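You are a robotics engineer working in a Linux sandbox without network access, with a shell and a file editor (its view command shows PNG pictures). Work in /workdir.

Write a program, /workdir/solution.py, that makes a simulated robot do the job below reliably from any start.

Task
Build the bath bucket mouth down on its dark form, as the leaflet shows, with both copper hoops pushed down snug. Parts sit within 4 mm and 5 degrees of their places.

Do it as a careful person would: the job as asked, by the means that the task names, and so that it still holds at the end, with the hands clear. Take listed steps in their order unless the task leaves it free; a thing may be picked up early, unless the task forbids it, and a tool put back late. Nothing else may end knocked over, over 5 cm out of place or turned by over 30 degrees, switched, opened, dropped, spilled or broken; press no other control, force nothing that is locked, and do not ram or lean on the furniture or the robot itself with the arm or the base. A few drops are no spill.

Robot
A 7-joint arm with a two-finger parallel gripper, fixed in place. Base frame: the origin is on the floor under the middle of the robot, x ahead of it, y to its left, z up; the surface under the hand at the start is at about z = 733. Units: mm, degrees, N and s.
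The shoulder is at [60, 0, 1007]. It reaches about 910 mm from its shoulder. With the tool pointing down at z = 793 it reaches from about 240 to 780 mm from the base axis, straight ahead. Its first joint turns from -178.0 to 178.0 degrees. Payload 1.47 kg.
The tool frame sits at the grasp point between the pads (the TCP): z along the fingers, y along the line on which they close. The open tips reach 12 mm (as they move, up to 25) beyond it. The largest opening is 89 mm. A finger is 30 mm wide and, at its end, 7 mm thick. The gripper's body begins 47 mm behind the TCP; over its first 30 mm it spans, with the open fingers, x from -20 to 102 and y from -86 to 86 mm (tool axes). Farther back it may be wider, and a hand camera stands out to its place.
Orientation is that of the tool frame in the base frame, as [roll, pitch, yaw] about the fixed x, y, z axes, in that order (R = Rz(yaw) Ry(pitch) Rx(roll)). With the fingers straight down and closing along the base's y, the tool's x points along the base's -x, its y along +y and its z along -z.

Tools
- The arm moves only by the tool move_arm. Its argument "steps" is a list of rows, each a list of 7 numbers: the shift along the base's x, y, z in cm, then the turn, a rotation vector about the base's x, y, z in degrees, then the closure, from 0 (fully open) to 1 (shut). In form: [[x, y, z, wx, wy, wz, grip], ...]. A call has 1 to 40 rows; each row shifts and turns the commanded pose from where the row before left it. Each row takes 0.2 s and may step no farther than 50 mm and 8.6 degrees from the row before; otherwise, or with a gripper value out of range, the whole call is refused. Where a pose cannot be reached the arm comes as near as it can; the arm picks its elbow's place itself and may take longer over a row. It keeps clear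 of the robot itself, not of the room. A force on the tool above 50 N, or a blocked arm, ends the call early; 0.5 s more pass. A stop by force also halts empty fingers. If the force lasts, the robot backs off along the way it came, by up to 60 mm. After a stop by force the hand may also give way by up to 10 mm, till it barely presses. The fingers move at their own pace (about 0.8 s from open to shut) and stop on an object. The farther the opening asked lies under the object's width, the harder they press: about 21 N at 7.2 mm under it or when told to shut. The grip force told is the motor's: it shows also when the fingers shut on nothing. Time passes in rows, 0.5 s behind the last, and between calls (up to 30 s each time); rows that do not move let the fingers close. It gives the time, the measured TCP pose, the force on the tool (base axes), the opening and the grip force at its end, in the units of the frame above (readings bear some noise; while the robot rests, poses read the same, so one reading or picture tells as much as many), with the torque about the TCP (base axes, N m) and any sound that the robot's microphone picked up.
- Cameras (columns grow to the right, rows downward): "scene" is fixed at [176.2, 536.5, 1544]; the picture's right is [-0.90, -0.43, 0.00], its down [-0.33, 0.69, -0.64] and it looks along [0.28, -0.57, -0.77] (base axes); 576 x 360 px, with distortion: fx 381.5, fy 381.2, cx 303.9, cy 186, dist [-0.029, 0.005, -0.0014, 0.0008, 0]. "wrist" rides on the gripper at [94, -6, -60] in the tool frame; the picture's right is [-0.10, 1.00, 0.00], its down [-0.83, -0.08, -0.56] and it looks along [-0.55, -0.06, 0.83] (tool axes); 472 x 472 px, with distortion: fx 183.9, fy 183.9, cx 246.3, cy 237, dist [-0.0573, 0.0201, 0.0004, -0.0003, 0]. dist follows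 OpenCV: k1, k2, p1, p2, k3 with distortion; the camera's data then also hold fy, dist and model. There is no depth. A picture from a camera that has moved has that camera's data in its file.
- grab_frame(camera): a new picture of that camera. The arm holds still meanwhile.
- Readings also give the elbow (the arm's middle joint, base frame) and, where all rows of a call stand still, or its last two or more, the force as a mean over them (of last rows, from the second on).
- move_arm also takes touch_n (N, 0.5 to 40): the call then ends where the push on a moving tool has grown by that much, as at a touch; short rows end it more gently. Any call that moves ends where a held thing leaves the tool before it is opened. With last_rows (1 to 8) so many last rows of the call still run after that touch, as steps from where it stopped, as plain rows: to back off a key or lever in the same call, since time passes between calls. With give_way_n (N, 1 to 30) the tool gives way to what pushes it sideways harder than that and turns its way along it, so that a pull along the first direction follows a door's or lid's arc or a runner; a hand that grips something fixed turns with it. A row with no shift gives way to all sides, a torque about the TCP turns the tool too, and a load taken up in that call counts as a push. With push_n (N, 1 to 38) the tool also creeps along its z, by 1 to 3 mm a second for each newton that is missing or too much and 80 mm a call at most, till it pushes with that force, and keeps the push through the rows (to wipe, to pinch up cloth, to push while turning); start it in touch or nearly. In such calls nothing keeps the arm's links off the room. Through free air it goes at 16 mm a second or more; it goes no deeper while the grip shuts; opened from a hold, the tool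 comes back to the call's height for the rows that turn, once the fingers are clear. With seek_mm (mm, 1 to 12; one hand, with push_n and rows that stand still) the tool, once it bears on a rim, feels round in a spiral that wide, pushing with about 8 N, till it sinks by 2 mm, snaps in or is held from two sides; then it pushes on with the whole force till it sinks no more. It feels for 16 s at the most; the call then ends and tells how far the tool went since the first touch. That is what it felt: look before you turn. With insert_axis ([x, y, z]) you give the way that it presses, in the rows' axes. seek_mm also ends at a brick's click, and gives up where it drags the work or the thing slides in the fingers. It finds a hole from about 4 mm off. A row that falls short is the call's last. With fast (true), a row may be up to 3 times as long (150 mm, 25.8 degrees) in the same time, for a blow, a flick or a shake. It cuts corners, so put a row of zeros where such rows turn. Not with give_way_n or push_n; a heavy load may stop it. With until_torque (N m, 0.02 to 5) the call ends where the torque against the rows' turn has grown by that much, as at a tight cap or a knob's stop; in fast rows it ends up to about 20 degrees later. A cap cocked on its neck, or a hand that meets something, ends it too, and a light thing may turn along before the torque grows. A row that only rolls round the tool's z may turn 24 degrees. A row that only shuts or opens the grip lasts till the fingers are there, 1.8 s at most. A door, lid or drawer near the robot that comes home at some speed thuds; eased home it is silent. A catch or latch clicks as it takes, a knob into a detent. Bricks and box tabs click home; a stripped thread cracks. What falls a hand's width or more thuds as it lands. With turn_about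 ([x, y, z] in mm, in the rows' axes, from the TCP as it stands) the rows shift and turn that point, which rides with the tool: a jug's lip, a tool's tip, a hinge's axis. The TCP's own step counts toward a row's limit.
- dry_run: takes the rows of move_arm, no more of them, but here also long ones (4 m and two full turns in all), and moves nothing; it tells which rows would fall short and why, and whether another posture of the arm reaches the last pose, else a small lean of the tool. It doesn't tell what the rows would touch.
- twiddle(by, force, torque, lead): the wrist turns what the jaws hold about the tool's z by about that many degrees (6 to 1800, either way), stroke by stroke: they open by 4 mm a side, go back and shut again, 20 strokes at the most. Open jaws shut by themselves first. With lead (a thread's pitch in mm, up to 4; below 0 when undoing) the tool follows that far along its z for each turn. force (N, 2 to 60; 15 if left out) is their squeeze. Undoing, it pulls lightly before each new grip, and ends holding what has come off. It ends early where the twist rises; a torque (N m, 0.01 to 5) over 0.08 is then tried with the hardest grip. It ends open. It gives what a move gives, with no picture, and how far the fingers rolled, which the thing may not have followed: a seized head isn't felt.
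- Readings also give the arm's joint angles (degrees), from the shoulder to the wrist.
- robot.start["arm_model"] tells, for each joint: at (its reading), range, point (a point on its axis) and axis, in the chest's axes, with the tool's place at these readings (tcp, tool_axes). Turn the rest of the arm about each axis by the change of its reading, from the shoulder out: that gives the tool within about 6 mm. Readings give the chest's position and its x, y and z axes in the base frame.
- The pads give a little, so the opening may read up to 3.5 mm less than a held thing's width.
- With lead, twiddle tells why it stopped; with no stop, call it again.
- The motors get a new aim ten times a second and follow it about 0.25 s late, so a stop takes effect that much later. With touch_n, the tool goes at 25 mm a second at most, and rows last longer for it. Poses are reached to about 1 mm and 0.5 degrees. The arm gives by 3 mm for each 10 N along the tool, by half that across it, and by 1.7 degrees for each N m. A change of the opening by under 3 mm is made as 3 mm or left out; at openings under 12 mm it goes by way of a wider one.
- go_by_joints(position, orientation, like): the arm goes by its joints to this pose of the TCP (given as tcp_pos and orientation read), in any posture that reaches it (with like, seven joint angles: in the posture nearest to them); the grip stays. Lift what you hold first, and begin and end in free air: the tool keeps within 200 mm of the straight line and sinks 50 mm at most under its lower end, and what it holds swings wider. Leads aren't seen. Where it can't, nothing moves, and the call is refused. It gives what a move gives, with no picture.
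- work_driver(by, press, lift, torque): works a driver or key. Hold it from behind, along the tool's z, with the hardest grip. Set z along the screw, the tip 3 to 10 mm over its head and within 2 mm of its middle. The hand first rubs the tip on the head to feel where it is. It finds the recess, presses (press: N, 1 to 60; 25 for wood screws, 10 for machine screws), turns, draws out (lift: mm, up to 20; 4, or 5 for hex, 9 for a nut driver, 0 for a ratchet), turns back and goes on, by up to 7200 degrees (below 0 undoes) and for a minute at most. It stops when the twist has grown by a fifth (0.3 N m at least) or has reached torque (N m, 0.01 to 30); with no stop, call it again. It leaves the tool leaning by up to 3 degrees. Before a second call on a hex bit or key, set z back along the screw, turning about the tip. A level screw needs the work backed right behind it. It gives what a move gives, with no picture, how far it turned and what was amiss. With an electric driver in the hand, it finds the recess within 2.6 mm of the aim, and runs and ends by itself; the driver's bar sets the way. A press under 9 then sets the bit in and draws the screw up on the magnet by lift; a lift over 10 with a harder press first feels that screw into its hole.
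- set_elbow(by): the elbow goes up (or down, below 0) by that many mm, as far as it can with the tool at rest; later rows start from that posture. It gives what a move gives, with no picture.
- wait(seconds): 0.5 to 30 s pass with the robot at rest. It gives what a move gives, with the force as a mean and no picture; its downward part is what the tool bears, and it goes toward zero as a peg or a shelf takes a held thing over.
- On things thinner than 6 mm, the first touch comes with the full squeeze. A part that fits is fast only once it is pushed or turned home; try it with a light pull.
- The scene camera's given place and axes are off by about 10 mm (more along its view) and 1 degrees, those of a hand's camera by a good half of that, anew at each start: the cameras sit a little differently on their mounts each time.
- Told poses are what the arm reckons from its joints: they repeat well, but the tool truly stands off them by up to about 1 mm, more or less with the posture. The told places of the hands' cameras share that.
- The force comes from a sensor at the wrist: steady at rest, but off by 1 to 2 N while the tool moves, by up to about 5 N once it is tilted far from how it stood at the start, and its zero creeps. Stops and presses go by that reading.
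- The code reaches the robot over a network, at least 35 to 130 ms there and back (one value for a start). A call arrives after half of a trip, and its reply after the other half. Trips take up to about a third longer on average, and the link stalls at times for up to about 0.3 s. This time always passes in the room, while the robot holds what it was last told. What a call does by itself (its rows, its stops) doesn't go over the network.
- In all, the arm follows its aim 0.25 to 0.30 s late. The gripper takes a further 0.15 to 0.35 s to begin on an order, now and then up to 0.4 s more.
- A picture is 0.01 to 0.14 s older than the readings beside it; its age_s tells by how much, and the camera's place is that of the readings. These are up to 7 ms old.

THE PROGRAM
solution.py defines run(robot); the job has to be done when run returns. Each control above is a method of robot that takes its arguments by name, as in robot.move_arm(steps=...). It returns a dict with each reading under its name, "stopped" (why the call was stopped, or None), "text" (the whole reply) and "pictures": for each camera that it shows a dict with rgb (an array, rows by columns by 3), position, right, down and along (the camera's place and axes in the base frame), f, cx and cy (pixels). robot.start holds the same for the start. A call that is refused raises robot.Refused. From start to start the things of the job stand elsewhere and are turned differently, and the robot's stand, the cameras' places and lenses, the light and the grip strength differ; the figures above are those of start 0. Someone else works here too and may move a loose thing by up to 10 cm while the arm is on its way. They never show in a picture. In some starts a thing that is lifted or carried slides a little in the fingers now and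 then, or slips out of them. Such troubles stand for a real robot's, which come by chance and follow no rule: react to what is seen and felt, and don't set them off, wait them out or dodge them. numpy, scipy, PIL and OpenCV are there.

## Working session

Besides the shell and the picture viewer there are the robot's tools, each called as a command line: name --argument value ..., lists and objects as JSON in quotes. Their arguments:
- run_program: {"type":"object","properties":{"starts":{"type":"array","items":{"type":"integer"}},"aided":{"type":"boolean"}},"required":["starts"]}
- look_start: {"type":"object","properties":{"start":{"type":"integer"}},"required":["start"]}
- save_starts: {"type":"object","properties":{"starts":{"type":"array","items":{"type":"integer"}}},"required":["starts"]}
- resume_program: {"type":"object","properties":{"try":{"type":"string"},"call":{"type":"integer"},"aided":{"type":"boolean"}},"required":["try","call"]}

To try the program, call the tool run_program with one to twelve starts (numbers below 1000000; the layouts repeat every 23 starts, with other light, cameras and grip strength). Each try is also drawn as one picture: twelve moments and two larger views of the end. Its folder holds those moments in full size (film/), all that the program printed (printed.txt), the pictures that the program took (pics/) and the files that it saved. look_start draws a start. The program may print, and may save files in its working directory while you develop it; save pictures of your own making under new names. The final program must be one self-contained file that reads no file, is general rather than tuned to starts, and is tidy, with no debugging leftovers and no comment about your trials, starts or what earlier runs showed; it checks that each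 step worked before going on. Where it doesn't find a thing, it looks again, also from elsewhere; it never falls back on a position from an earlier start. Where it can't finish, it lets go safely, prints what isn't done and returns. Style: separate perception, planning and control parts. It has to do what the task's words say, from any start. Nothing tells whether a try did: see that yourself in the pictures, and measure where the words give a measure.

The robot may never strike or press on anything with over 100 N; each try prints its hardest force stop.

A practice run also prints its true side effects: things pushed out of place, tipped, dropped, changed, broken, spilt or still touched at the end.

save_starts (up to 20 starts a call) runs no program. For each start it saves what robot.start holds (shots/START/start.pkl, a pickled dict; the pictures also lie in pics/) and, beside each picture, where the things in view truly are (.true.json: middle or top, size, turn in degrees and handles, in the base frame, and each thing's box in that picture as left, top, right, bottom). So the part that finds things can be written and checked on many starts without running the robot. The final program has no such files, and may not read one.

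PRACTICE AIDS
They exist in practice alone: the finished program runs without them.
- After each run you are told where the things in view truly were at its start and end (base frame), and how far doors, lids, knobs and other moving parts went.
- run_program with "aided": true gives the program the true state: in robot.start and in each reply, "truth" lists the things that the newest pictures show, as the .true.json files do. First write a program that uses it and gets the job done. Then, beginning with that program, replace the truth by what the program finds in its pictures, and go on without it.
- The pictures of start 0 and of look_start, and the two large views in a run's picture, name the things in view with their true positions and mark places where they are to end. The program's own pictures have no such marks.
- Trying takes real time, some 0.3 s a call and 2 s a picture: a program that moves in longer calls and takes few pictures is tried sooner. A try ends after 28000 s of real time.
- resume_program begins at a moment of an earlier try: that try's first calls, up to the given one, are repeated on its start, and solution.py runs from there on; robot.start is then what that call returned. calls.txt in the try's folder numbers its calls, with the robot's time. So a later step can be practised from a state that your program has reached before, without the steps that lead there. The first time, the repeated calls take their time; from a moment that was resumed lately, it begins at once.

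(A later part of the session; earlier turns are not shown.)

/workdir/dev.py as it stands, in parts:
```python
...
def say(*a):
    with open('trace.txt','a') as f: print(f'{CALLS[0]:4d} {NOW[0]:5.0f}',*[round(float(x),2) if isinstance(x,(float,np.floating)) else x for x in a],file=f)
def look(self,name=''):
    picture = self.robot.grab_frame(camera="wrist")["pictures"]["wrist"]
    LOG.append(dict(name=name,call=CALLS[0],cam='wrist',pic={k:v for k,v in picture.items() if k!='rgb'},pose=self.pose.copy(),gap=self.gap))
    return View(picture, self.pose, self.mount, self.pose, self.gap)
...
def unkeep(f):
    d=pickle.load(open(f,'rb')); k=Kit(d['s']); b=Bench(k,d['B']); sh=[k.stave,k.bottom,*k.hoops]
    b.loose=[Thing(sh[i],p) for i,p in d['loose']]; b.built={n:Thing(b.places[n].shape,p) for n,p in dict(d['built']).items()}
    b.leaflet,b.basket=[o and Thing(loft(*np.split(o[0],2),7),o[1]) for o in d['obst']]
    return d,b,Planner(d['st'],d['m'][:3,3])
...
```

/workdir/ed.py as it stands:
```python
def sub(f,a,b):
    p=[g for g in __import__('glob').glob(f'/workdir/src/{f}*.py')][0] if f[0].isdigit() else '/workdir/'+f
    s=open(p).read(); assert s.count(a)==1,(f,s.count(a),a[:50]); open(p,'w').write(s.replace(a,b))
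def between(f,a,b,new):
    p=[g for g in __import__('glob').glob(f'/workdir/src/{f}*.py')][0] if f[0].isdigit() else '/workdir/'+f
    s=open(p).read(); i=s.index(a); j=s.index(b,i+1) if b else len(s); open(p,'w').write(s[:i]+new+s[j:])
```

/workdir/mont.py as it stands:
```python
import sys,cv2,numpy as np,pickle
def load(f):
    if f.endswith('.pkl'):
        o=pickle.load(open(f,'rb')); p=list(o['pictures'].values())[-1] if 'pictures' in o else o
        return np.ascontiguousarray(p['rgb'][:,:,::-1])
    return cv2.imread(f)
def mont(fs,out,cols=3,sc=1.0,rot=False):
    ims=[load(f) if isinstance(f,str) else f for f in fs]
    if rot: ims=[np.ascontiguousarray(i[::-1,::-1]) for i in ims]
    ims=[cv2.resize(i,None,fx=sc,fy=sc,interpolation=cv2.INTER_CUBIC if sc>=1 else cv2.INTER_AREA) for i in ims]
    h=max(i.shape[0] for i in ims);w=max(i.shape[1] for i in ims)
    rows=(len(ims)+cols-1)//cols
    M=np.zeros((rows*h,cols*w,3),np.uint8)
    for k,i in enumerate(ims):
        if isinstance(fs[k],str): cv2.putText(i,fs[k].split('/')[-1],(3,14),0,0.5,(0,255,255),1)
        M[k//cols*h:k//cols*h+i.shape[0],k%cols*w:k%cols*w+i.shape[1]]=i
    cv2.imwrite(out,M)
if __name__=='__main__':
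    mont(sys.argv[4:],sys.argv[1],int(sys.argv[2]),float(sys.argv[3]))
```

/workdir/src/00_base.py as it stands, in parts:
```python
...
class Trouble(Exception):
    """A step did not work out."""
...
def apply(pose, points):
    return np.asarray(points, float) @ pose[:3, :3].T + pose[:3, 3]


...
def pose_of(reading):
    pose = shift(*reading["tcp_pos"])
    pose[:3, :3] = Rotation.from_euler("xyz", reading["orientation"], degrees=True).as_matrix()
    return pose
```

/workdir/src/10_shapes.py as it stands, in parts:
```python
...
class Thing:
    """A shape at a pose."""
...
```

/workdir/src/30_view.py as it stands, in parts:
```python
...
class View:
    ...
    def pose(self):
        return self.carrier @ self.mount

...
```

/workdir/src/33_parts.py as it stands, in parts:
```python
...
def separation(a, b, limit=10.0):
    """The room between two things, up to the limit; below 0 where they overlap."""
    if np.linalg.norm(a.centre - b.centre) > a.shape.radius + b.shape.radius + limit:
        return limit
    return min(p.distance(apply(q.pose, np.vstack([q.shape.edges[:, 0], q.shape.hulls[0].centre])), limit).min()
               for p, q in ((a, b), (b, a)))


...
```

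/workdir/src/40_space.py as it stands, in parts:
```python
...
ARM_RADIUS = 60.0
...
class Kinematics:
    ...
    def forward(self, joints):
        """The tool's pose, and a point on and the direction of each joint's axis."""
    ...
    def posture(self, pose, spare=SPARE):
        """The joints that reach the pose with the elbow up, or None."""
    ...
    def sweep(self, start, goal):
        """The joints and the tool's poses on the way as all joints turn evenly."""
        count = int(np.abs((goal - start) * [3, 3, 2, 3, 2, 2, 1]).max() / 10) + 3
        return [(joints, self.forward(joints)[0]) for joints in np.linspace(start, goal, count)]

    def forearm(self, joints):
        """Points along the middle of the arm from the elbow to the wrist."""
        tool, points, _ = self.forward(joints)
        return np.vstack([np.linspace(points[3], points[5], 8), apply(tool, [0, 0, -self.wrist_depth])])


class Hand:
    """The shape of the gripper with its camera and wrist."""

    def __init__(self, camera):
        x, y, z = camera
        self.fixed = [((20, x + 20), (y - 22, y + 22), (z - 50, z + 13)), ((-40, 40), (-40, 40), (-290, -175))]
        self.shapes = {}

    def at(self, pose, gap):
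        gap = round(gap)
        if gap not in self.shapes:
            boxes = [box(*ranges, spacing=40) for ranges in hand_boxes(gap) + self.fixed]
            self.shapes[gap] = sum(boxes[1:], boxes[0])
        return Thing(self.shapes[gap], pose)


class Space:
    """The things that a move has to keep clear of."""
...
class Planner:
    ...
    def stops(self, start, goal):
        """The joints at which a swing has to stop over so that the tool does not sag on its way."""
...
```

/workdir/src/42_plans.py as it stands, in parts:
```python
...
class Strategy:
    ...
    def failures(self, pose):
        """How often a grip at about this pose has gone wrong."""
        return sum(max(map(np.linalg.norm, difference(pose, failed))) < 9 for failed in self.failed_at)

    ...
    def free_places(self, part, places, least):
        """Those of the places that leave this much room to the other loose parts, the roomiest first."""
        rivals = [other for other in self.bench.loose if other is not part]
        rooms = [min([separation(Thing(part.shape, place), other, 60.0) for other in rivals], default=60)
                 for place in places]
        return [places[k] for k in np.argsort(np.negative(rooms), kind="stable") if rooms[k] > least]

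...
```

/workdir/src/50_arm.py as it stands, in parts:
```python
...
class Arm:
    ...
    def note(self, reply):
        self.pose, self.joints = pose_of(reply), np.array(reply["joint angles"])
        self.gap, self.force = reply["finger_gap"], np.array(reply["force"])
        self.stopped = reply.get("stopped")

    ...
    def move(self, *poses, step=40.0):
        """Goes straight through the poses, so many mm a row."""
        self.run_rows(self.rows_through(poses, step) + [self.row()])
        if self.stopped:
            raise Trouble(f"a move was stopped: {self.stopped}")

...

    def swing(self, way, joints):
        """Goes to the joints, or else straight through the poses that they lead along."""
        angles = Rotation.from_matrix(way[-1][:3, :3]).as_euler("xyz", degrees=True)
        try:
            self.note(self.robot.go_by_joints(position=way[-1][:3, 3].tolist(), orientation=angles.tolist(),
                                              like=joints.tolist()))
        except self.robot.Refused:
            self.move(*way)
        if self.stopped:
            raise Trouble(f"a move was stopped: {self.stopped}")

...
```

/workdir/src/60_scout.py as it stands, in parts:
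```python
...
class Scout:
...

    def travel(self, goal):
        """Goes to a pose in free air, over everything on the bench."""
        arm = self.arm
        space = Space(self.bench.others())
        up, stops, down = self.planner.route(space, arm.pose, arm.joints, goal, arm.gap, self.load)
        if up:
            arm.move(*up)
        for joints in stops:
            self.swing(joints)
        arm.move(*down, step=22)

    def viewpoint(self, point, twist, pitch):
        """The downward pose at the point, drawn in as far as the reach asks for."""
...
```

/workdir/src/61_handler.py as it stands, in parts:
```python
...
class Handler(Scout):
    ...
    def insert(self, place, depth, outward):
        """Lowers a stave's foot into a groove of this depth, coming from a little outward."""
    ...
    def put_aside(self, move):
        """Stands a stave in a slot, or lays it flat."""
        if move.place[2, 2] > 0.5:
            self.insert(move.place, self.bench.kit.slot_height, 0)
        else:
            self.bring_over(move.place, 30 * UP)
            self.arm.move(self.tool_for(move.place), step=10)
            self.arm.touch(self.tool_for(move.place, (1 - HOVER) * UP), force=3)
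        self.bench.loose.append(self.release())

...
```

```bash
cd /workdir && cat dev.py t.py hp.py h.sh c.py; cat src/41_grips.py
```

```text
import pickle,os,traceback,time,glob
np.set_printoptions(precision=1,suppress=True,linewidth=200)
RES='038'; REV=[]; LOG=[]; FULL={}; CALLS=[0]; NOW=[0]
def say(*a):
    with open('trace.txt','a') as f: print(f'{CALLS[0]:4d} {NOW[0]:5.0f}',*[round(float(x),2) if isinstance(x,(float,np.floating)) else x for x in a],file=f)
def look(self,name=''):
    picture = self.robot.grab_frame(camera="wrist")["pictures"]["wrist"]
    LOG.append(dict(name=name,call=CALLS[0],cam='wrist',pic={k:v for k,v in picture.items() if k!='rgb'},pose=self.pose.copy(),gap=self.gap))
    return View(picture, self.pose, self.mount, self.pose, self.gap)
Arm.look=look
def eul(T): return Rotation.from_matrix(T[:3,:3]).as_euler('xyz',degrees=True)
def delta(A,B): D=inverse(A)@B; return f'{D[:3,3]} {eul(D)}'
class Counted:
    def __init__(s,r): s.r=r; s.start=r.start; s.Refused=r.Refused
    def __getattr__(s,n):
        def f(**k):
            CALLS[0]+=1; FULL[CALLS[0]]=[n,k]; o=getattr(s.r,n)(**k); NOW[0]=o.get('time_s',NOW[0]); FULL[CALLS[0]].append({a:b for a,b in o.items() if a!='pictures'})
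            if o.get('stopped') and 'touch_n' not in k: say('STOP',o['stopped'],o['force'])
            if o.get('sound') or 'thud' in o.get('text',''): say('SOUND',o.get('sound'))
            return o
        return f
def keep(w,name):
    b=w.bench; k=b.kit; kinds={k.stave:0,k.bottom:1,k.hoops[0]:2,k.hoops[1]:3}
    st=getattr(w,'st',None) or {k:w.arm.robot.start[k] for k in ('arm_model','chest position','chest axes')}
    pickle.dump(dict(s=k.scale,B=b.board,m=w.arm.mount,st=st,opening=w.arm.opening,loose=[(kinds[t.shape],t.pose) for t in b.loose],built={n:t.pose for n,t in b.built.items()},
      obst=[t and (t.shape.corners,t.pose) for t in (b.leaflet,b.basket)],call=CALLS[0],joints=w.arm.joints),open(name,'wb'))
def unkeep(f):
    d=pickle.load(open(f,'rb')); k=Kit(d['s']); b=Bench(k,d['B']); sh=[k.stave,k.bottom,*k.hoops]
    b.loose=[Thing(sh[i],p) for i,p in d['loose']]; b.built={n:Thing(b.places[n].shape,p) for n,p in dict(d['built']).items()}
    b.leaflet,b.basket=[o and Thing(loft(*np.split(o[0],2),7),o[1]) for o in d['obst']]
    return d,b,Planner(d['st'],d['m'][:3,3])
def resume(robot):
    q=np.array(robot.start['joint angles']) if 'joint angles' in robot.start else None; r=robot.r.wait(seconds=0.5)
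    fs=sorted(glob.glob(f'/workdir/runs/{RES}*/s_*.pkl'))[::-1]
    f=min(fs,key=lambda f:np.abs(pickle.load(open(f,'rb'))['joints']-r['joint angles']).max().round(1))
    d,b,pl=unkeep(f); w=Builder.__new__(Builder); w.st=d['st']; CALLS[0]=d['call']+1; print('resumed',f[14:])
    a=w.arm=Arm.__new__(Arm); a.robot=robot; a.note(r); a.mount=d['m']; a.opening=d['opening']
    w.planner=pl; w.kinematics=pl.kinematics; w.bench=b; w.load=w.job=w.just_seen=None; w.strategy=Strategy(pl,b); w.find_bench=lambda:None
    return w
def spy(cls,name,after=None,before=None):
    g=globals(); old=getattr(cls,name) if cls else g[name]
    def new(*a,**k):
        if before: before(*a,**k)
        r=old(*a,**k)
        if after: after(r,*a,**k)
        return r
    setattr(cls,name,new) if cls else g.__setitem__(name,new)
def where(b,t): P=inverse(b.board)@(t.pose if hasattr(t,'pose') else t); return f'{P[:3,3].round().astype(int)} h{heading(P[:3,2]):.0f} x{P[2,0]:.1f} z{P[2,2]:.1f}'
def spies():
    spy(Builder,'step',before=lambda w,n:(keep(w,f's_{CALLS[0]:04d}.pkl'),say('STEP',n)))
    spy(Handler,'pick',lambda r,w,m:say(' picked',r,w.arm.gap,m.grasp.grip.width,w.arm.force),lambda w,m:say(' pick',where(w.bench,m.part),f'c{m.grasp.cost:.0f} ->',where(w.bench,m.place)))
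    spy(Handler,'push',None,lambda w,m:say(' push',where(w.bench,m.part),'->',where(w.bench,m.track[-1]),f'lean {angle_between(m.way[0][:3,2],-UP):.0f} g{m.opening}'))
    spy(Bench,'find_again',lambda r,b,V,t,*g:say('  seen',EdgeMatch(V,[r],b.others(r),2).score(),delta(t.pose,r.pose),where(b,r)))
    spy(Bench,'survey',lambda r,b,V,*e:say('survey',len(b.built),[where(b,t) for t in b.loose if not b.is_racked(t)],len(b.loose)))
    spy(None,'fit_load',lambda r,v,l:(LOG[-1].update(load=l.pose,radius=l.shape.radius),say('  load',r[1],delta(l.pose,r[0].pose))))
    spy(Arm,'touch',lambda r,a,*p,**k:(a.stopped or r>1) and say('  touch',k['force'],r,a.force,(a.stopped or '')[:30]))
    spy(None,'find_band',lambda r,V,k,B,H:say('  band',r[1],'h %.1f'%((r[0][2,3]-B[2,3])-H[0]-14),eul(inverse(B)@r[0])[:2]))
    spy(Bench,'refit',lambda r,b,V,t,*g:t in b.built.values() and REV.append([r[1],*(inverse(t.pose)@r[0].pose)[:3,3]]))
    def rev(r,b,V):
        R=np.array(REV[::-1]+[[1,0,0,0]]*2*(len(REV)<2)); REV.clear(); say('  review',len(V),r,len(b.built),R[:,0].min(),'r',R[1:,1].mean(),'t',R[1:,2].mean(),'max',np.abs(R[:,1:]).max(0))
    spy(Bench,'review',rev)
    spy(None,'refind_board',lambda r,V,k,B:say('  board',delta(B,r)))
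    spy(Trouble,'__init__',None,lambda s,m:say('TROUBLE',m))
def run(robot):
    robot=Counted(robot); spies()
    try:
        if robot.start.get('time_s',1)>0: w=resume(robot)
        else: w=Builder(robot)
        main(w)
    except Exception as e: print('EXC',repr(e),[(f.name,f.lineno) for f in traceback.extract_tb(e.__traceback__)][-4:])
    finally: pickle.dump(LOG,open('log.pkl','wb')); pickle.dump(FULL,open('full.pkl','wb'))
def main(w):
    w.build(); w.withdraw(); print('missing',len(w.missing()))
from lib import *
def desc(m):
    L=m.grasp.grip.local
    return f'{"u" if m.part.pose[2,0]>0 else "d"} {m.grasp.cost:.0f}'+(m.grasp.cost>15)*f' b{-np.degrees(np.arcsin(L[2,2])):.0f} r{np.degrees(np.arcsin(L[1,2])):.0f} o{m.grasp.opening-m.grasp.grip.width:.0f}'
def one(i):
    d,b,pl=state(i); kit=b.kit; t0=time.time(); out=[]; S=Strategy(pl,b)
    m=S.for_bottom(b.loose_of(kit.bottom)[0]); out.append(f'B{heading(-(inverse(b.board)@m.place)[:3,0]):.0f}' if m else 'NOBOTTOM')
    b.loose=[t for t in b.loose if t.shape is not kit.bottom]; b.built={0:b.places['the bottom']}
    b.loose=[b.resting(t) for t in b.loose]
    while len(out)<30 and (m:=S.next_for_seat(seat:=b.board@kit.seat(len(b.built)-1))):
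        b.loose.remove(m.part)
        if isinstance(m,Push): b.loose.append(b.settled(Thing(kit.stave,m.track[-1]))); S.pushed_from.append(m.part); D=difference(m.part.pose,m.track[-1]); out.append(f'PUSH[{np.linalg.norm(D[0]):.0f} {D[1][2]:.0f} l{angle_between(m.way[1][:3,2],-UP):.0f} g{m.opening}]')
        elif m.place is seat: b.built[len(b.built)]=Thing(kit.stave,m.place); out.append(f'{m.grasp.cost:.0f}')
        else: flat=m.place[2,2]<.5; b.loose.append(Thing(kit.stave,m.place).moved(-HOVER*UP*flat)); out.append(f'{"F" if flat else "S"}[{desc(m)}]')
    left=[(apply(inverse(b.board),t.centre).round().astype(int).tolist(),round(np.linalg.norm((t.centre-pl.kinematics.shoulder)[:2])),round(wrap(heading(t.pose[:3,2])-pl.kinematics.bearing(t.centre))),S.way_out(Space(b.others(t)),t) is not None) for t in b.loose_of(kit.stave)]
    im=top(b,sc=.6,size=(500,500)); cv2.putText(im,str(i),(5,20),0,.6,(255,255,255))
    return f'{i} {time.time()-t0:.0f}s '+''.join('.' if o=='0' else o+' ' for o in out)+(f' LEFT {left}' if left else ''),im if left else None
from multiprocessing import Pool
ims=[]
for r,im in Pool(2).imap(one,[int(a) for a in sys.argv[1:]] or range(23)): print(r,flush=True); ims+=[im] if im is not None else []
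if ims: mont(ims,'v/a.png',5)
import pickle,glob,sys,re,numpy as np
for f in sorted(glob.glob(f'/workdir/runs/{sys.argv[1]}*/full.pkl')):
    F=pickle.load(open(f,'rb')); last=None; out=[]; ref=0; q3=0
    for c,v in F.items():
        if len(v)<3: ref+=1; continue
        m=re.search(r'hardest press.*: (\d+)',v[2].get('text',''))
        if m and m[1]!=last: last=m[1]; out.append((c,int(last)))
        if 'joint angles' in v[2]: q3=max(q3,abs(v[2]['joint angles'][2]))
    if out or len(sys.argv)>2: print(f[14:26],out,'refused',ref,'q3',q3)
#!/bin/bash
# h.sh RUN: hoop heights per start
for d in runs/$1_start*; do echo -n "${d#*start}"; sed -n '/STEP the large/,$p' $d/trace.txt | grep -v 'band 0.0' | tr -d '[]' | awk '/STEP/{printf " |%s%s",substr($4,1,1),substr($5,1,2)} /band/{printf " %s/%.0f",$6,sqrt($7*$7+$8*$8)} /touch 25/{printf " P"}'; echo; done
import pickle,sys,numpy as np,glob
np.set_printoptions(precision=1,suppress=True,linewidth=200)
d=glob.glob(f'/workdir/runs/{sys.argv[1]}*')[0] if '_' not in sys.argv[1] else '/workdir/runs/'+sys.argv[1].replace('_','_start')
F=pickle.load(open(d+'/full.pkl','rb'))
for i in range(int(sys.argv[2]),int(sys.argv[3])+1):
    if i not in F: continue
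    n,k,*o=F[i]; k=dict(k)
    if 'steps' in k: S=np.array(k.pop('steps')); k=f'{len(S)}r {S[:,:3].sum(0)*10} {S[:,3:6].sum(0)} g{S[-1,6]:.2f} {k or ""}'
    if n=='grab_frame': print(i,'look'); continue
    if n=='go_by_joints': k=' '.join(str(np.array(v)) for v in k.values())
    print(i,n[:4],k)
    if o: o=o[0]; print('    ',*[np.array(o[a]) for a in ('tcp_pos','orientation','force','torque','joint angles')],o['finger_gap'],o['stopped'] or '', o['text'] if len(sys.argv)>4 else '')
# ======================================================================================
# Planning: grips
# ======================================================================================

# In the part's frame, `local` is the tool's pose at the deepest and `give` how far it may stay short.
Grip = collections.namedtuple("Grip", "cost local give width")
# `pose` is the tool's pose on the part, `before` the one that it comes from, `cramp` the room that it lacks.
Grasp = collections.namedtuple("Grasp", "cost cramp grip pose before opening")

BOTTOM_DEPTH = 20.0
HOOP_DEPTH = 8.0
SIDE_BITE = 7.0


def pinch(cost, tips, width, give):
    """The grip whose fingertips are at this pose."""
    return Grip(cost, tips @ shift(0, 0, -fingertip(width)), -give * tips[:3, 2], width)


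def face_grips(kit):
    """Grips on the two faces of a stave's narrow end, which stands clear of the bucket's bottom."""
    for tilt, flip in itertools.product((0, 10, -10, 20, -20, 30, -30), (90, -90)):
        depth = 13.5 * kit.scale - 15 * abs(np.sin(np.radians(tilt)))
        tips = shift(0, 0, kit.stave_length / 2 - depth) @ turn(180 + tilt, 0, 0) @ turn(0, 0, flip)
        yield pinch(abs(tilt), tips, kit.stave_thickness, 3)


def side_grip(kit, face, tilt, along, flip, roll):
    """A grip across a stave's width, from over one face (1: round, -1: flat).

    The tool leans towards the narrow end by the tilt, and sideways by the roll.
    """
    sine, cosine, sense = abs(np.sin(np.radians(tilt))) + 1e-6, np.cos(np.radians(tilt)), np.copysign(1, tilt)
    behind, ahead = 4 * sine / cosine, min(4 * cosine / sine, 30)
    corner = np.array([2.1 * kit.scale - face * SIDE_BITE, 0, along + sense * (ahead - behind) / 2])
    tips = frame(corner + 15 * np.array([face * sine, 0, -sense * cosine]), (-face * cosine, 0, -sense * sine),
                 y=(0, flip, 0)) @ turn(roll, 0, 0)
    width = kit.stave_width(along)
    give = SIDE_BITE - 2 - face * width / 2 * abs(np.radians(roll))
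    cost = abs(tilt) / 5 + abs(along) / 5 + 4 * abs(roll)
    return pinch(cost, tips, width, 0)._replace(give=np.array([face * give, 0, 0]))


def side_grips(kit, stave, tilts, alongs):
    faces = [face for face in (1, -1) if face * stave.pose[2, 0] > -0.3]
    return [side_grip(kit, *way) for way in itertools.product(faces, tilts, alongs, (1, -1), (0, 4, -4, 8, -8))]


def bottom_grips(kit):
    """Grips on the bottom's faces, over the side that its x axis points to."""
    return [pinch(0, frame((kit.bottom_apothem - BOTTOM_DEPTH, 0, 0), (-1, 0, 0), y=flip * UP),
                  kit.bottom_thickness, 1) for flip in (1, -1)]


def hoop_grips(kit, hoop):
    """Grips on a hoop's wall, on the side that its x axis points to."""
    tips = shift(kit.hoop_radii[kit.hoops.index(hoop.shape)] - 0.6, 0, kit.hoop_height / 2 - HOOP_DEPTH)
    return [pinch(0, tips @ turn(180, 0, 0) @ turn(0, 0, flip), kit.hoop_wall + 2, 2) for flip in (90, -90)]


def deepest(planner, space, part, grip):
    """The tool's pose in this grip, as deep as there is room for, and by how much room is lacking.

    The pose is None if that is too shallow.
    """
    give, short = part.pose[:3, :3] @ grip.give, 0.0
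    while short <= np.linalg.norm(give):
        pose = moved(part.pose @ grip.local, short * unit(give))
        room = planner.room(space, pose, grip.width, limit=1.5)
        if room > -0.7:
            return pose, short + 1.5 - room
        short -= room + 0.5
    return None, short


def grasps(planner, space, part, grips):
    """Those of the grips that the arm can reach and the hand has room for."""
    for grip in grips:
        pose = part.pose @ grip.local
        if pose[2, 2] > -0.3 or not planner.arm_is_clear(space, planner.kinematics.posture(pose)):
            continue
        pose, cramp = deepest(planner, space, part, grip)
        if pose is None:
            continue
        for spare, before in itertools.product((14, 9, 5), (pose @ shift(0, 0, -28), moved(pose, 28 * UP))):
            if (planner.is_clear(space, [pose, before], grip.width + spare + 2, margin=-0.3, step=6)
                    and planner.kinematics.follow([before, pose, moved(pose, LIFT * UP)]) is not None):
                yield Grasp(grip.cost + (14 - spare) ** 2 / 5, cramp, grip, pose, before, grip.width + spare)
                break


@functools.cache
def pushers(depth):
    """Openings and tool poses for pushing along x at an upper edge in the origin, the most upright first.

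    The tips reach below the edge by the depth, and meet it so steeply that they do not ride over it.
    """
    found = []
    leans = [(0, 0)] + list(itertools.product((10, 20, 27, 34, 41, 48), range(0, 360, 20)))
    fingers = {gap: np.vstack([box(*ranges, spacing=0.4).edges[:, 0] for ranges in hand_boxes(gap)[0:6:5]])
               for gap in (0, 44)}
    for (lean, towards), gap, twist in itertools.product(leans, fingers, (90, -90, 0, 180, 50, -50, 130, -130)):
        pose = turn(*lean * level(towards)) @ turn(180, 0, 0) @ turn(0, 0, twist)
        x, y, z = apply(pose, fingers[gap]).T
        below, beside = z < z.min() + depth - 1.5, z < z.min() + depth + 0.5
        front = x[beside].max()
        touching = y[beside & (x > front - 1)]
        if front - x[below].max() < 1.3 and np.ptp(touching) < 32 and np.ptp(x[beside]) < 34:
            found.append((gap, moved(pose, (-front, -touching.mean(), -z.min() - depth))))
    return found
```

```bash
cd /workdir && python - <<'E'
import pickle,glob,numpy as np
np.set_printoptions(precision=0,suppress=True,linewidth=200)
from scipy.spatial.transform import Rotation as R
for f in sorted(glob.glob('runs/03[68]*/full.pkl')):
    F=pickle.load(open(f,'rb')); last=None
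    for c,v in F.items():
        if len(v)<3:
            k=v[1]; nxt=F[c+1][2] if len(F[c+1])>2 else None
            a=(R.from_euler('xyz',k['orientation'],degrees=True)*R.from_euler('xyz',last['orientation'],degrees=True).inv()).magnitude()
            print(f[5:16],c,np.array(last['joint angles']),np.array(k['like']),np.array(nxt['joint angles']),round(np.degrees(a)),np.array(last['tcp_pos']),np.array(k['position']))
        elif 'joint angles' in v[2]: last=v[2]
E
grep -n -i "refus" runs/038_start51*/calls.txt | head -5; cat lib.py | head -60
```

```text
036_start35 445 [ 74.  54.   2.  39. -23.  81. -98.] [ 31.  38.   1.  83. -79.  69. 117.] [ 71.  52. -52.  80. -31.  52.  70.] 154 [331. 669. 978.] [734. 184. 978.]
036_start36 351 [ 27.  37.   1.  81. -26.  56. -96.] [ 31.  45.   0.  85. -81.  63. 124.] [ 63.  54. -46.  88. -36.  42.  77.] 179 [678. 249. 888.] [731. 198. 877.]
036_start36 401 [ 83.  32.  -1.  82.   7.  50. 150.] [ 28.  33.   2.  79. -27.  63. -97.] [ 35.  33.  10.  80. -24.  61. -32.] 150 [140. 679. 941.] [671. 252. 944.]
036_start36 506 [ 27.  38.   2.  80. -26.  58. -96.] [ 31.  45.   0.  85. -81.  63. 124.] [ 62.  53. -46.  88. -36.  42.  77.] 180 [677. 248. 888.] [731. 198. 877.]
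036_start39 565 [  76.   56.    6.   41.  -16.   68. -138.] [18. 51.  0. 47. 21. 93. 61.] [ 31.  54. -22.  45.  36.  96.  41.] 95 [258. 735. 950.] [640. 283. 935.]
036_start39 587 [ 34.  32.   2.  91. -28.  53. -85.] [ 37.  47.   0.  86. -81.  70. 129.] [ 69.  56. -47.  89. -40.  47.  97.] 178 [619. 303. 876.] [700. 225. 869.]
036_start39 656 [ 34.  34.   2.  87. -27.  58. -86.] [ 40.  44.   0.  87. -75.  70. 128.] [ 68.  50. -41.  90. -38.  51.  83.] 180 [619. 304. 880.] [672. 251. 870.]
036_start40 378 [  79.   59.    5.   40.  -26.   69. -111.] [23. 42. -0. 67. 22. 83. 60.] [ 35.  43. -20.  66.  34.  86.  54.] 119 [252. 736. 927.] [591. 323. 915.]
036_start41 581 [  89.   56.    6.   40.  -40.   71. -122.] [ 21.  11.  -3. 109.  42.  59.  85.] [ 43.  17. -19. 101.  38.  63.  58.] 54 [167. 758. 978.] [540. 278. 966.]
036_start41 778 [  68.   17.    7.  102.  -27.   54. -154.] [ 45.  54.   0.  62. -72.  90. 116.] [ 79.  49. -41.  77. -29.  65.  21.] 100 [284. 547. 951.] [679. 290. 950.]
036_start43 567 [  -2.  -24.   -9.  155.  -12.   31. -167.] [ -5.  32.   0. 103. -82.  69. 132.] [-10.  20.   6. 115. -68.  63.  65.] 131 [438. -78. 916.] [ 631. -245.  904.]
036_start43 710 [-21.  32.  -1.  85.  14.  71.  57.] [ -32.   60.    0.   60.   55.  111. -132.] [ -54.   66.   43.   64.   23.   97. -114.] 180 [ 624. -172.  894.] [617. -96. 885.]
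036_start44 470 [  84.   52.    2.   37.  -19.   78. -141.] [ 57.  33.   0.  64.   7. 102.  10.] [ 71.  34. -22.  65.  17. 103.   3.] 179 [ 192.  723. 1012.] [ 325.  477. 1000.]
038_start38 377 [  21.   33.    5.   86.  -29.   57. -100.] [ 33.  48.  -0.  78. -51. 105. 138.] [ 55.  50. -35.  82. -24.  83.  74.] 142 [672. 210. 896.] [579.  92. 888.]
038_start47 381 [-17.  19.  -1. 102.  -7.  79. -12.] [ -43.   59.    0.   59.   52.  109. -132.] [ -58.   62.   29.   61.   32.  100. -124.] 122 [ 488. -176.  895.] [ 590. -209.  882.]
038_start49 488 [ -24.   16.    2.   99.  -26.   59. -102.] [ 36.  35.  -0.  86. -53. 106. 133.] [ 44.  36. -12.  86. -49. 103. 131.] 179 [ 567. -296.  981.] [561. 105. 971.]
038_start51 701 [ 76.  60.   2.  45. -17.  86. -54.] [68. 42. -0. 81. 29. 52. 94.] [73. 42. -7. 81. 34. 53. 92.] 177 [280. 625. 845.] [251. 651. 844.]
038_start51 722 [66. 40. -0. 77. 25. 59. 98.] [  62.   47.   -0.   83.   84.   66. -127.] [  24.   65.   59.   88.   32.   36. -109.] 179 [264. 641. 884.] [211. 689. 875.]
038_start51 879 [66. 42.  0. 74. 24. 62. 98.] [  62.   47.   -0.   83.   84.   66. -127.] [  24.   65.   59.   87.   32.   36. -108.] 179 [266. 641. 884.] [211. 689. 875.]
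038_start51 1001 [66. 38.  1. 82. 25. 54. 96.] [  62.   47.   -0.   83.   84.   66. -127.] [  23.   66.   59.   88.   32.   36. -109.] 177 [263. 643. 886.] [213. 687. 875.]
038_start51 1245 [67. 42. -1. 73. 25. 62. 99.] [  62.   47.   -0.   83.   84.   66. -127.] [ 27.  61.  54.  87.  36.  40. -97.] 178 [266. 645. 884.] [211. 689. 875.]
038_start51 1372 [66. 37.  1. 82. 25. 53. 97.] [  62.   47.   -0.   83.   84.   66. -127.] [  23.   66.   60.   88.   31.   36. -108.] 179 [262. 644. 887.] [213. 688. 875.]
038_start51 1529 [68. 37. -1. 82. 26. 52. 98.] [  62.   47.   -0.   83.   84.   66. -127.] [  23.   66.   60.   88.   30.   36. -108.] 180 [261. 644. 887.] [213. 687. 875.]
038_start51 1690 [  58.   33.    4.   91.   52.   51. -106.] [17. 55.  0. 54. 40. 97. 56.] [ 27.  57. -22.  53.  56. 103.  51.] 179 [272. 632. 906.] [588. 328. 892.]
038_start52 377 [  42.    8.    3.  126.  -31.   43. -120.] [ 31.  51.  -0.  76. -51. 104. 138.] [ 57.  43. -30.  91. -28.  78.  57.] 108 [454. 306. 880.] [590.  79. 870.]
import os; os.environ['OPENBLAS_NUM_THREADS']='1'
import glob,pickle,sys,time
for _f in sorted(glob.glob('/workdir/src/*.py')): exec(compile(open(_f).read(),_f,'exec'))
from truth import truth
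from mont import mont
np.set_printoptions(precision=2,suppress=True,linewidth=200); cv2.setNumThreads(1)
def load_views(d,mount=None,names=None):
    L=[l for l in pickle.load(open(f'{d}/log.pkl','rb')) if l['cam']=='wrist' and (names is None or l['name'] in names)]
    if mount is None:
        m=np.mean([inverse(l['pose'])@frame(l['pic']['position'],l['pic']['along'],x=l['pic']['right']) for l in L],0); mount=frame(m[:3,3],m[:3,2],x=m[:3,0])
    return [View(l['pic'],l['pose'],mount,l['pose'],l['gap']) for l in L]
def draw(v,things,others=(),sc=2,centre=None,size=120,gamma=.8):
    x,y,w,h=0,0,*v.size
    if centre is not None:
        x,y=np.clip(v.project(np.array(centre,float))-size/2,0,v.size-size).astype(int); w=h=size
    im=cv2.resize((255*(v.rgb[y:y+h,x:x+w,::-1]/255.)**gamma).astype(np.uint8),None,fx=sc,fy=sc,interpolation=cv2.INTER_CUBIC)
    for k,t in enumerate(things):
        for p in (v.project(visible_edges(v,t,[o for o in others if o is not t])[0])-[x,y]+.5)*sc-.5: cv2.circle(im,tuple(np.int32(np.round(p))),1,[(255,0,0),(0,160,0),(255,0,255),(0,0,255)][k%4],-1)
    return im
def survey(i):
    d=f'/workdir/runs/006_start{i}'; s,B,m=pickle.load(open(d+'/cal.pkl','rb')); return Kit(s),B,load_views(d,m)
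SUR=[0,1,2,4,5,6,8,10,12,16,22]
def eul(T): return Rotation.from_matrix(T[:3,:3]).as_euler('xyz',degrees=True)
def top(bench,extra=(),sc=.75,org=(330,620),size=(560,1080)):
    im=np.full((int(size[0]*sc),int(size[1]*sc),3),30,np.uint8); Bi=inverse(bench.board)
    def pix(P): P=apply(Bi,P); return np.int32(np.c_[(org[1]-P[:,1])*sc,(org[0]-P[:,0])*sc]*16)
    for ts,c in ((bench.fixtures[1:],(110,110,110)),([t for t in (bench.leaflet,bench.basket) if t],(0,0,255)),(bench.built.values(),(0,200,0)),(bench.loose,(0,220,255)),(extra,(255,200,0))):
        for t in ts:
            for h in t.shape.hulls: cv2.polylines(im,[cv2.convexHull(pix(apply(t.pose,h.corners)))],True,c,1,cv2.LINE_AA,4)
            if t.shape is bench.kit.stave and abs(t.pose[2,2])<.9: cv2.circle(im,tuple(int(x) for x in pix(apply(t.pose,[(0,0,40)]))[0]//16),4,c,-1 if t.pose[2,0]>0 else 1)
    return im
def report(bench,T):
    out=[]
    for t in bench.loose:
        name={bench.kit.stave:'stave',bench.kit.bottom:'bottom',bench.kit.hoops[0]:'large',bench.kit.hoops[1]:'small'}[t.shape]
        c=[x for x in T if name in x['name']]
        x=min(c,key=lambda x:np.linalg.norm(x['centre']-t.centre)) if c else dict(centre=[0,0,0],tilt=0); e=np.linalg.norm(x['centre']-t.centre)
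        tl=angle_between((t.pose@turn(0,LEAN,0))[:3,2],UP)
        if name!='stave': out.append(f'{name}:{t.score:.2f}:{e:.1f}')
        elif e>3 or abs(tl-x['tilt'])>2 or t.score<.65: out.append(f'!{t.score:.2f}:{e:.1f}:{x["tilt"]}/{tl:.0f}')
    return f'{len(bench.loose_of(bench.kit.stave))}/{sum("stave" in x["name"] for x in T)} '+' '.join(out)
exec(compile(open('/workdir/dev.py').read(),'dev.py','exec'))
def state(i): return unkeep(f'/workdir/runs/{"006" if i in SUR else "014"}_start{i}/state.pkl')
def rundir(i): return f'/workdir/runs/{"006" if i in SUR else "014"}_start{i}'
def views_of(i,d): return load_views(rundir(i),d['m'])[-17:] if i not in SUR else load_views(rundir(i),d['m'])

def logged(run,lo,hi=None):
    """state and views of calls lo..hi of a run"""
    d=f'/workdir/runs/{run}'; L=pickle.load(open(d+'/log.pkl','rb')); P=sorted(glob.glob(d+'/pics/*_wrist.png'),key=lambda f:int(f.split('/')[-1].split('_')[0]))[-len(L):]
    S=sorted(glob.glob(d+'/s_*.pkl')); st,b,pl=unkeep(([f for f in S if int(f[-8:-4])<=lo] or S[:1])[-1]); V=[]
    for l,f in zip(L,P):
        if lo<=l['call']<=(hi or lo): l['pic']['rgb']=cv2.imread(f)[...,::-1].copy(); V.append(View(l['pic'],l['pose'],st['m'],l['pose'],l['gap'])); V[-1].call=l['call']; V[-1].load=l.get('load')
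    return b,pl,V
```

```bash
cd /workdir && ls runs/038_start51/ | head -70 | tr '\n' ' '; python c.py 038_51 718 724; grep -n -A14 "^ 6[6-9][0-9].*STEP" runs/038_start51/trace.txt | head -40; cat x1.py | head -20; cat ed.py
```

```text
calls.txt film film.png full.pkl log.pkl pics printed.txt s_0057.pkl s_0076.pkl s_0126.pkl s_0149.pkl s_0173.pkl s_0197.pkl s_0221.pkl s_0245.pkl s_0269.pkl s_0293.pkl s_0317.pkl s_0341.pkl s_0365.pkl s_0385.pkl s_0415.pkl s_0439.pkl s_0446.pkl s_0462.pkl s_0555.pkl s_0573.pkl s_0592.pkl s_0615.pkl s_0630.pkl s_0653.pkl s_0668.pkl s_0691.pkl s_0708.pkl s_0835.pkl s_0866.pkl s_0988.pkl s_1108.pkl s_1139.pkl s_1170.pkl s_1201.pkl s_1232.pkl s_1359.pkl s_1485.pkl s_1516.pkl s_1646.pkl s_1677.pkl s_1700.pkl s_1744.pkl s_1790.pkl s_1848.pkl s_1894.pkl s_1951.pkl solution.py trace.txt 718 move 2r [-0.1 -0.1  0.2] [ 0.4 -0.2 -0.1] g0.33 
     [264.3 641.1 788.3] [178.3  22.  -44.5] [-0.2  0.5 -0.8] [-0.  0.  0.] [66.2 47.7  0.8 79.9 27.5 49.1 93.2] 60.1  
719 move 2r [0. 0. 0.] [0. 0. 0.] g1.00 
     [264.9 641.2 789. ] [178.6  22.  -44.5] [1.6 0.4 1.6] [-0.  -0.1 -0. ] [66.2 47.5  0.8 80.2 27.6 48.8 93.2] 45.3  
720 move 9r [ 0.  0. 36.] [0. 0. 0.] g1.00 {'touch_n': 10.0}
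     [264.2 640.6 825.1] [178.2  22.  -44.5] [ 0.   0.7 -0.9] [-0.1  0.   0. ] [66.2 44.3  0.4 79.5 26.6 52.8 95. ] 45.3  
721 move 4r [ 0.  0. 60.] [0. 0. 0.] g1.00 
     [264.  641.3 884.3] [178.2  22.  -44.5] [ 0.1  0.6 -1.2] [-0.   0.1  0. ] [66.2 40.1 -0.1 76.9 25.  59.3 98.1] 45.3  
722 go_b [211.2 688.8 875.5] [180.  -70.  136.1] [  62.    47.3   -0.2   83.3   84.2   65.5 -126.6]
723 move 32r [-52.8  47.5  -8.8] [134.  -40.1 117. ] g1.00 
     [211.3 688.4 875.6] [-179.9  -70.   136. ] [ 0.2  0.  -1.1] [0.1 0.1 0. ] [  23.8   65.2   58.6   87.6   32.2   36.3 -108.7] 45.0  
724 move 3r [  0.1   0.7 -20.1] [ 0.  -0.   0.1] g1.00 
     [211.7 688.6 855.7] [-179.9  -69.9  136. ] [ 0.6  0.  -1.2] [0.1 0.1 0.1] [  24.4   67.5   58.    86.8   31.7   35.8 -110.2] 45.0  
159: 668  1023 STEP stave 12
160- 668  1023  pick [104 240  25] h90 x-1.0 z-0.0 c8 -> [104 353  50] h-90 x0.0 z1.0
161- 691  1049   seen 0.78 [ 0.6 -0.2  0.1] [-0.4 -0.1  1.8] [104 240  24] h90 x-1.0 z0.0
162- 691  1049  picked False 59.5 45.25 [-0.3  0.3 -1.2]
163: 691  1049 STEP stave 12
164- 691  1049  pick [104 240  24] h90 x-1.0 z0.0 c5 -> [104 279  29] h-90 x-1.0 z0.0
165- 699  1065  picked True 45.9 46.05 [-0.4  0.3 -1.5]
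166- 704  1075   load 0.86 [-0.5 -0.1 -1. ] [-0.1  0.2  0.8]
167- 708  1081 STEP stave 12
168- 708  1081  pick [104 279  25] h-90 x-1.0 z0.0 c8 -> [104 353  50] h-90 x0.0 z1.0
169- 715  1088   seen 0.8 [ 1.3  1.2 -0.2] [ 0.2  0.  -1.8] [105 279  24] h-90 x-1.0 z0.0
170- 720  1098  picked True 45.3 45.25 [ 0.   0.7 -0.9]
171- 725  1108   load 0.7 [ 1.5 -0.3 -1.5] [-0.6  0.3  3.1]
172- 727  1110   load 0.88 [-0.  -0.3  0.5] [-0.5 -0.3  0.1]
173- 730  1116   touch 5 10.38 [ 0.3  0.1 -0.9] 
174- 732  1118   load 0.81 [-0.6 -0.1  0.2] [-0.2  1.7 -0.2]
175- 734  1120   load 0.9 [ 0.1 -0.   0. ] [-0.  -0.2  0.1]
176- 737  1126   touch 5 14.83 [ 0.7 -2.  -0.6] 
177- 739  1127   load 0.83 [-0.3  0.1  0.2] [0.1 1.4 0.1]
def main(w):
    for i in range(2):
        try: w.step(w.missing()[0])
        except Trouble as t: print(t); w.let_go(); break
def sub(f,a,b):
    p=[g for g in __import__('glob').glob(f'/workdir/src/{f}*.py')][0] if f[0].isdigit() else '/workdir/'+f
    s=open(p).read(); assert s.count(a)==1,(f,s.count(a),a[:50]); open(p,'w').write(s.replace(a,b))
def between(f,a,b,new):
    p=[g for g in __import__('glob').glob(f'/workdir/src/{f}*.py')][0] if f[0].isdigit() else '/workdir/'+f
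    s=open(p).read(); i=s.index(a); j=s.index(b,i+1) if b else len(s); open(p,'w').write(s[:i]+new+s[j:])
```

```bash
cd /workdir && python - <<'E'
from ed import *
between('50','    def swing(self','    def look(self','''    def go_by_joints(self, pose, joints):
        """Goes to the pose in the posture of these joints. Tells whether the robot took that on."""
        angles = Rotation.from_matrix(pose[:3, :3]).as_euler("xyz", degrees=True)
        try:
            self.note(self.robot.go_by_joints(position=pose[:3, 3].tolist(), orientation=angles.tolist(),
                                              like=joints.tolist()))
        except self.robot.Refused:
            return False
        if self.stopped:
            raise Trouble(f"a move was stopped: {self.stopped}")
        return True

''')
between('60','    def swing(self','    def travel(self','''    def swing(self, joints, splits=2):
        """Turns all joints evenly to these angles, in shorter legs where the robot refuses a long one."""
        way = [pose for _, pose in self.kinematics.sweep(self.arm.joints, joints)]
        if self.arm.go_by_joints(way[-1], joints):
            return
        if splits:
            for stop in ((self.arm.joints + joints) / 2, joints):
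                self.swing(stop, splits - 1)
        else:
            self.arm.move(*way)

''')
sub('60','''            self.swing(joints)
        arm.move(*down, step=22)''','''            self.swing(joints)
        if np.abs(arm.joints - stops[-1]).max() > 25:
            raise Trouble("the arm did not take the posture that was planned")
        arm.move(*down, step=22)''')
sub('dev.py','''FULL[CALLS[0]]=[n,k]; o=getattr(s.r,n)(**k); NOW''','''FULL[CALLS[0]]=[n,k]
            try: o=getattr(s.r,n)(**k)
            except s.Refused as e: say('REFUSED',str(e)[:200]); raise
            NOW''')
E
python - <<'E'
import sys; sys.path.insert(0,'/workdir')
from lib import *
# how far do actual joints after go_by_joints differ from like
D=[]
for f in sorted(glob.glob('/workdir/runs/03[68]*/full.pkl')):
    F=pickle.load(open(f,'rb'))
    for c,v in F.items():
        if v[0]=='go_by_joints' and len(v)>2: D.append((np.abs(np.array(v[1]['like'])-v[2]['joint angles']).max(),f[14:25],c,v[1]['like'],v[2]['joint angles']))
D.sort(key=lambda d:-d[0]); print(len(D))
for d in D[:8]: print(round(d[0]),d[1],d[2],np.round(d[3]),np.round(d[4]))
d,b,pl=unkeep('/workdir/runs/038_start51/s_0708.pkl'); F=pickle.load(open('/workdir/runs/038_start51/full.pkl','rb')); K=pl.kinematics; S=Space(list(b.built.values()))
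for c in (730,737):
  for q in (np.array(F[c][2]['joint angles']),K.posture(pose_of(F[c][2]))):
    T,P,A=K.forward(q); k=np.linalg.norm(S.cloud-P[5],axis=1).argmin(); v=S.cloud[k]-P[5]
    print(q,np.linalg.norm(v),v@A[5],v@A[4],v@A[6],A[5],P[5],(P[6]-P[5])@A[5],(T[:3,3]-P[5])@T[:3,:3])
E
```

```text
3223
25 036_start36 16 [  65.    1.    0.  115.    4.   67. -133.] [  40.    1.   25.  115.    4.   68. -133.]
19 038_start52 319 [-42.  -1.  -2. 135.  16.  33. 151.] [-24.  -1. -21. 135.  15.  32. 152.]
18 038_start38 70 [-23.  -2.   1. 124.  33.  93.  79.] [ -4.  -2. -16. 123.  32.  93.  80.]
17 038_start52 70 [-24.  -1.   2. 125.  33.  91.  79.] [ -6.  -1. -15. 125.  33.  90.  79.]
17 036_start48 70 [-15.  -1.   2. 123.  32.  92.  79.] [  2.  -1. -15. 123.  32.  92.  79.]
17 036_start39 827 [  41.   -2.    0.  121.    0.   61. -155.] [  24.   -2.   17.  121.    1.   61. -155.]
17 038_start54 306 [   1.   -1.   -0.  114.    2.   64. -116.] [ -16.   -1.   17.  114.    2.   64. -116.]
17 036_start40 714 [  46.   -2.    0.  123.    0.   59. -153.] [  29.   -3.   17.  123.    1.   59. -153.]
[  24.1   72.    58.7   87.8   33.    30.4 -113.8] 81.42591517688547 -73.99713943061724 12.650823306906481 -5.050594380752305 [0.1 0.5 0.9] [313.8 480.1 931.7] 0.017989410165568546 [-30.6  69.5 246.9]
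[  62.4   52.3    0.    83.6   89.8   62.8 -132.2] 103.49287813600579 -82.18641286341382 53.13696065842911 -5.689560784366022 [0.3 0.6 0.7] [318.8 494.1 951.9] 0.017989410165520605 [-51.   56.4 246.9]
[  24.4   72.1   58.5   86.9   34.1   31.8 -114.7] 81.65168346016272 -75.0496382053305 11.949866253123593 -5.5833271080434645 [0.1 0.5 0.9] [316.7 481.8 932.2] 0.01798941016553666 [-31.7  69.1 246.9]
[  62.1   52.7    0.    83.    90.    64.  -132.2] 102.84208586254114 -83.32243646403008 51.42754852751416 -5.708895450454929 [0.3 0.6 0.7] [321.9 494.5 951.6] 0.017989410165599143 [-51.   56.3 246.9]
```

```bash
cd /workdir && python - <<'E'
from ed import *
sub('60','''        if np.abs(arm.joints - stops[-1]).max() > 25:
''','''        if np.abs(self.kinematics.forearm(arm.joints) - self.kinematics.forearm(stops[-1])).max() > ARM_RADIUS:
''')
between('40','    def forearm(self','class Hand:','''    def forearm(self, joints):
        """Points along the middle of the arm from the elbow to the wrist, whose motor stands out to one side."""
        tool, points, axes = self.forward(joints)
        wrist = [points[5] - 35 * axes[5], apply(tool, [0, 0, -self.wrist_depth])]
        return np.vstack([np.linspace(points[3], points[5], 8), wrist])


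''')
# failed places are remembered
sub('42','''        """How often a grip at about this pose has gone wrong."""''','''        """How often gripping or setting down has gone wrong at about this pose."""''')
sub('42','''        rooms = [min([separation(Thing(part.shape, place), other, 60.0) for other in rivals], default=60)
                 for place in places]
        return [places[k] for k in np.argsort(np.negative(rooms), kind="stable") if rooms[k] > least]''',
'''        places = [place for place in places if self.failures(place) < 2]
        rooms = [min([separation(Thing(part.shape, place), other, 60.0) for other in rivals], default=60)
                 for place in places]
        return [places[k] for k in np.argsort(np.negative(rooms), kind="stable") if rooms[k] > least]''')
sub('61','''        """Stands a stave in a slot, or lays it flat."""
''','''        """Stands a stave in a slot, or lays it flat."""
        self.strategy.failed_at.append(move.place)
''')
sub('61','''            self.insert(move.place, self.bench.kit.slot_height, 0)
''','''            self.insert(move.place, self.bench.kit.slot_height, 0)
''')
E
sed -n 175,330p runs/038_start51/trace.txt | grep -v "load\|touch 5\|board\|review" | cut -c1-150
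```

```text
 740  1129   touch 4 4.15 [ 0.3  0.2 -1.2] 
 763  1159 TROUBLE a stave's foot did not go into its groove
 835  1246   band 0.02 h 13.0 [-0.5  0. ]
 835  1246   band 0.02 h 62.0 [-0.5  0. ]
 835  1246 survey 11 ['[ 1 86 61] h-84 x0.1 z1.0', '[ -56 -313    9] h-130 x-0.0 z1.0', '[-64 241   8] h22 x-0.0 z1.0', '[105 280  25] h-89 x-1.0 z0.0
 835  1246 STEP stave 10
 835  1246  pick [ 1 86 61] h-84 x0.1 z1.0 c0 -> [-2 85 61] h-90 x0.1 z1.0
 842  1287  picked True 10.5 10.22 [-0.2  0.4 -1.2]
 844  1290   touch 10 2.94 [-0.2 -0.1  4.6] 
 866  1316 STEP stave 12
 866  1316  pick [105 280  25] h-89 x-1.0 z0.0 c8 -> [104 353  50] h-90 x0.0 z1.0
 872  1335   seen 0.83 [ 1.3  0.5 -0.3] [0.1 0.2 0.3] [106 280  24] h-89 x-1.0 z0.0
 874  1339   touch 8 1.29 [ 0.5  0.7 -0.6] 
 877  1345   touch 9.4 1.64 [ 0.1  0.8 -1.1] 
 877  1345  picked True 45.3 45.25 [ 0.1  0.8 -1.1]
 897  1377   touch 4 4.4 [ 0.7  0.7 -1.3] 
 907  1389   touch 4 7.39 [ 0.7  0.9 -1.2] 
 910  1392   touch 4 1.33 [ 0.8  1.1 -1.4] 
 916  1398 TROUBLE a stave's foot did not go into its groove
 988  1485   band 0.03 h 13.0 [-0.5  0. ]
 988  1485   band 0.03 h 62.0 [-0.5  0. ]
 988  1485 survey 12 ['[ -56 -313    9] h-148 x0.0 z1.0', '[-64 241   8] h-22 x-0.0 z1.0', '[107 281  24] h-88 x-1.0 z0.0'] 3
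 988  1485 STEP stave 12
 988  1485  pick [107 281  24] h-88 x-1.0 z0.0 c8 -> [104 353  50] h-90 x0.0 z1.0
 994  1522   seen 0.84 [ 0.4 -0.2 -0.4] [0.  0.2 0.7] [107 282  23] h-88 x-1.0 z0.0
 999  1532   touch 10.0 1.25 [ 0.5  0.4 -1. ] 
 999  1532  picked True 45.0 45.25 [ 0.5  0.4 -1. ]
1012  1553   touch 4 2.05 [ 0.7  0.2 -1.1] 
1026  1572   touch 4 2.24 [ 1.4  0.5 -1.2] 
1036  1584 TROUBLE the arm fell short of a pose
1108  1672   band 0.02 h 12.5 [-0.5  0.5]
1108  1672   band 0.02 h 61.5 [-0.5  0.5]
1108  1672 survey 9 ['[47 72 61] h-122 x0.1 z1.0', '[76 42 61] h-150 x0.1 z1.0', '[87 -2 61] h177 x0.1 z1.0', '[ -56 -313    9] h-126 x-0.0 z1.0', '[-
1108  1672 STEP stave 7
1108  1672  pick [87 -2 61] h177 x0.1 z1.0 c0 -> [85  2 61] h180 x0.1 z1.0
1112  1710   touch 8 1.14 [ 0.4  1.  -0.8] 
1115  1714  picked True 10.5 10.22 [-0.5  0.6 -1.1]
1117  1716   touch 10 3.35 [ 0.  -0.1  2.6] 
1139  1742 STEP stave 6
1139  1742  pick [ 75 -44  61] h151 x0.1 z1.0 c0 -> [ 75 -41  61] h150 x0.1 z1.0
1146  1765  picked True 10.5 10.22 [ 0.8  0.9 -1. ]
1148  1768   touch 10 3.06 [0.1 0.3 2.4] 
1170  1792 STEP stave 8
1170  1792  pick [76 42 61] h-150 x0.1 z1.0 c0 -> [73 45 61] h-150 x0.1 z1.0
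1177  1814  picked True 10.5 10.22 [ 0.3  0.7 -0.7]
1179  1817   touch 10 3.57 [ 0.8 -0.4  4.2] 
1201  1843 STEP stave 9
1201  1843  pick [47 72 61] h-122 x0.1 z1.0 c0 -> [41 75 61] h-120 x0.1 z1.0
1208  1865  picked True 10.5 10.22 [ 1.   0.7 -0.9]
1209  1868   touch 6 1.5 [3.4 1.6 0.6] 
1210  1869   touch 10 3.72 [2.5 1.  5.4] 
1232  1895 STEP stave 12
1232  1895  pick [107 282  25] h-90 x-1.0 z0.0 c8 -> [104 353  50] h-90 x0.0 z1.0
1238  1915   seen 0.75 [ 1.2  0.2 -0.2] [-0.   0.4  0.6] [108 282  24] h-90 x-1.0 z0.0
1243  1924  picked True 45.3 45.25 [ 0.8  0.3 -0.6]
1250  1940   touch 4 1.19 [ 1.2  0.  -0.6] 
1264  1959   touch 4 6.8 [ 0.  -0.6  1.7] 
1267  1962   touch 4 1.1 [ 1.2  0.  -0.7] 
1287  1985 TROUBLE a stave's foot did not go into its groove
1359  2075   band 0.02 h 13.0 [0.5 0. ]
1359  2075   band 0.02 h 61.5 [0. 0.]
1359  2075 survey 12 ['[ -56 -313    9] h-125 x-0.0 z1.0', '[-64 241   8] h-25 x-0.0 z1.0', '[106 283  25] h-90 x-1.0 z0.0'] 3
1359  2075 STEP stave 12
1359  2075  pick [106 283  25] h-90 x-1.0 z0.0 c8 -> [104 353  50] h-90 x0.0 z1.0
1365  2112   seen 0.84 [ 0.8  0.1 -0.6] [0.1 0.2 0.8] [106 283  24] h-90 x-1.0 z0.0
1370  2121  picked True 45.0 45.25 [ 0.6  0.3 -0.9]
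1390  2152   touch 4 2.71 [ 1.4 -0.3 -0.7] 
1393  2155   touch 4 1.61 [ 1.1 -0.2 -0.7] 
1400  2165   touch 4 1.71 [ 0.8 -0.1 -0.8] 
```

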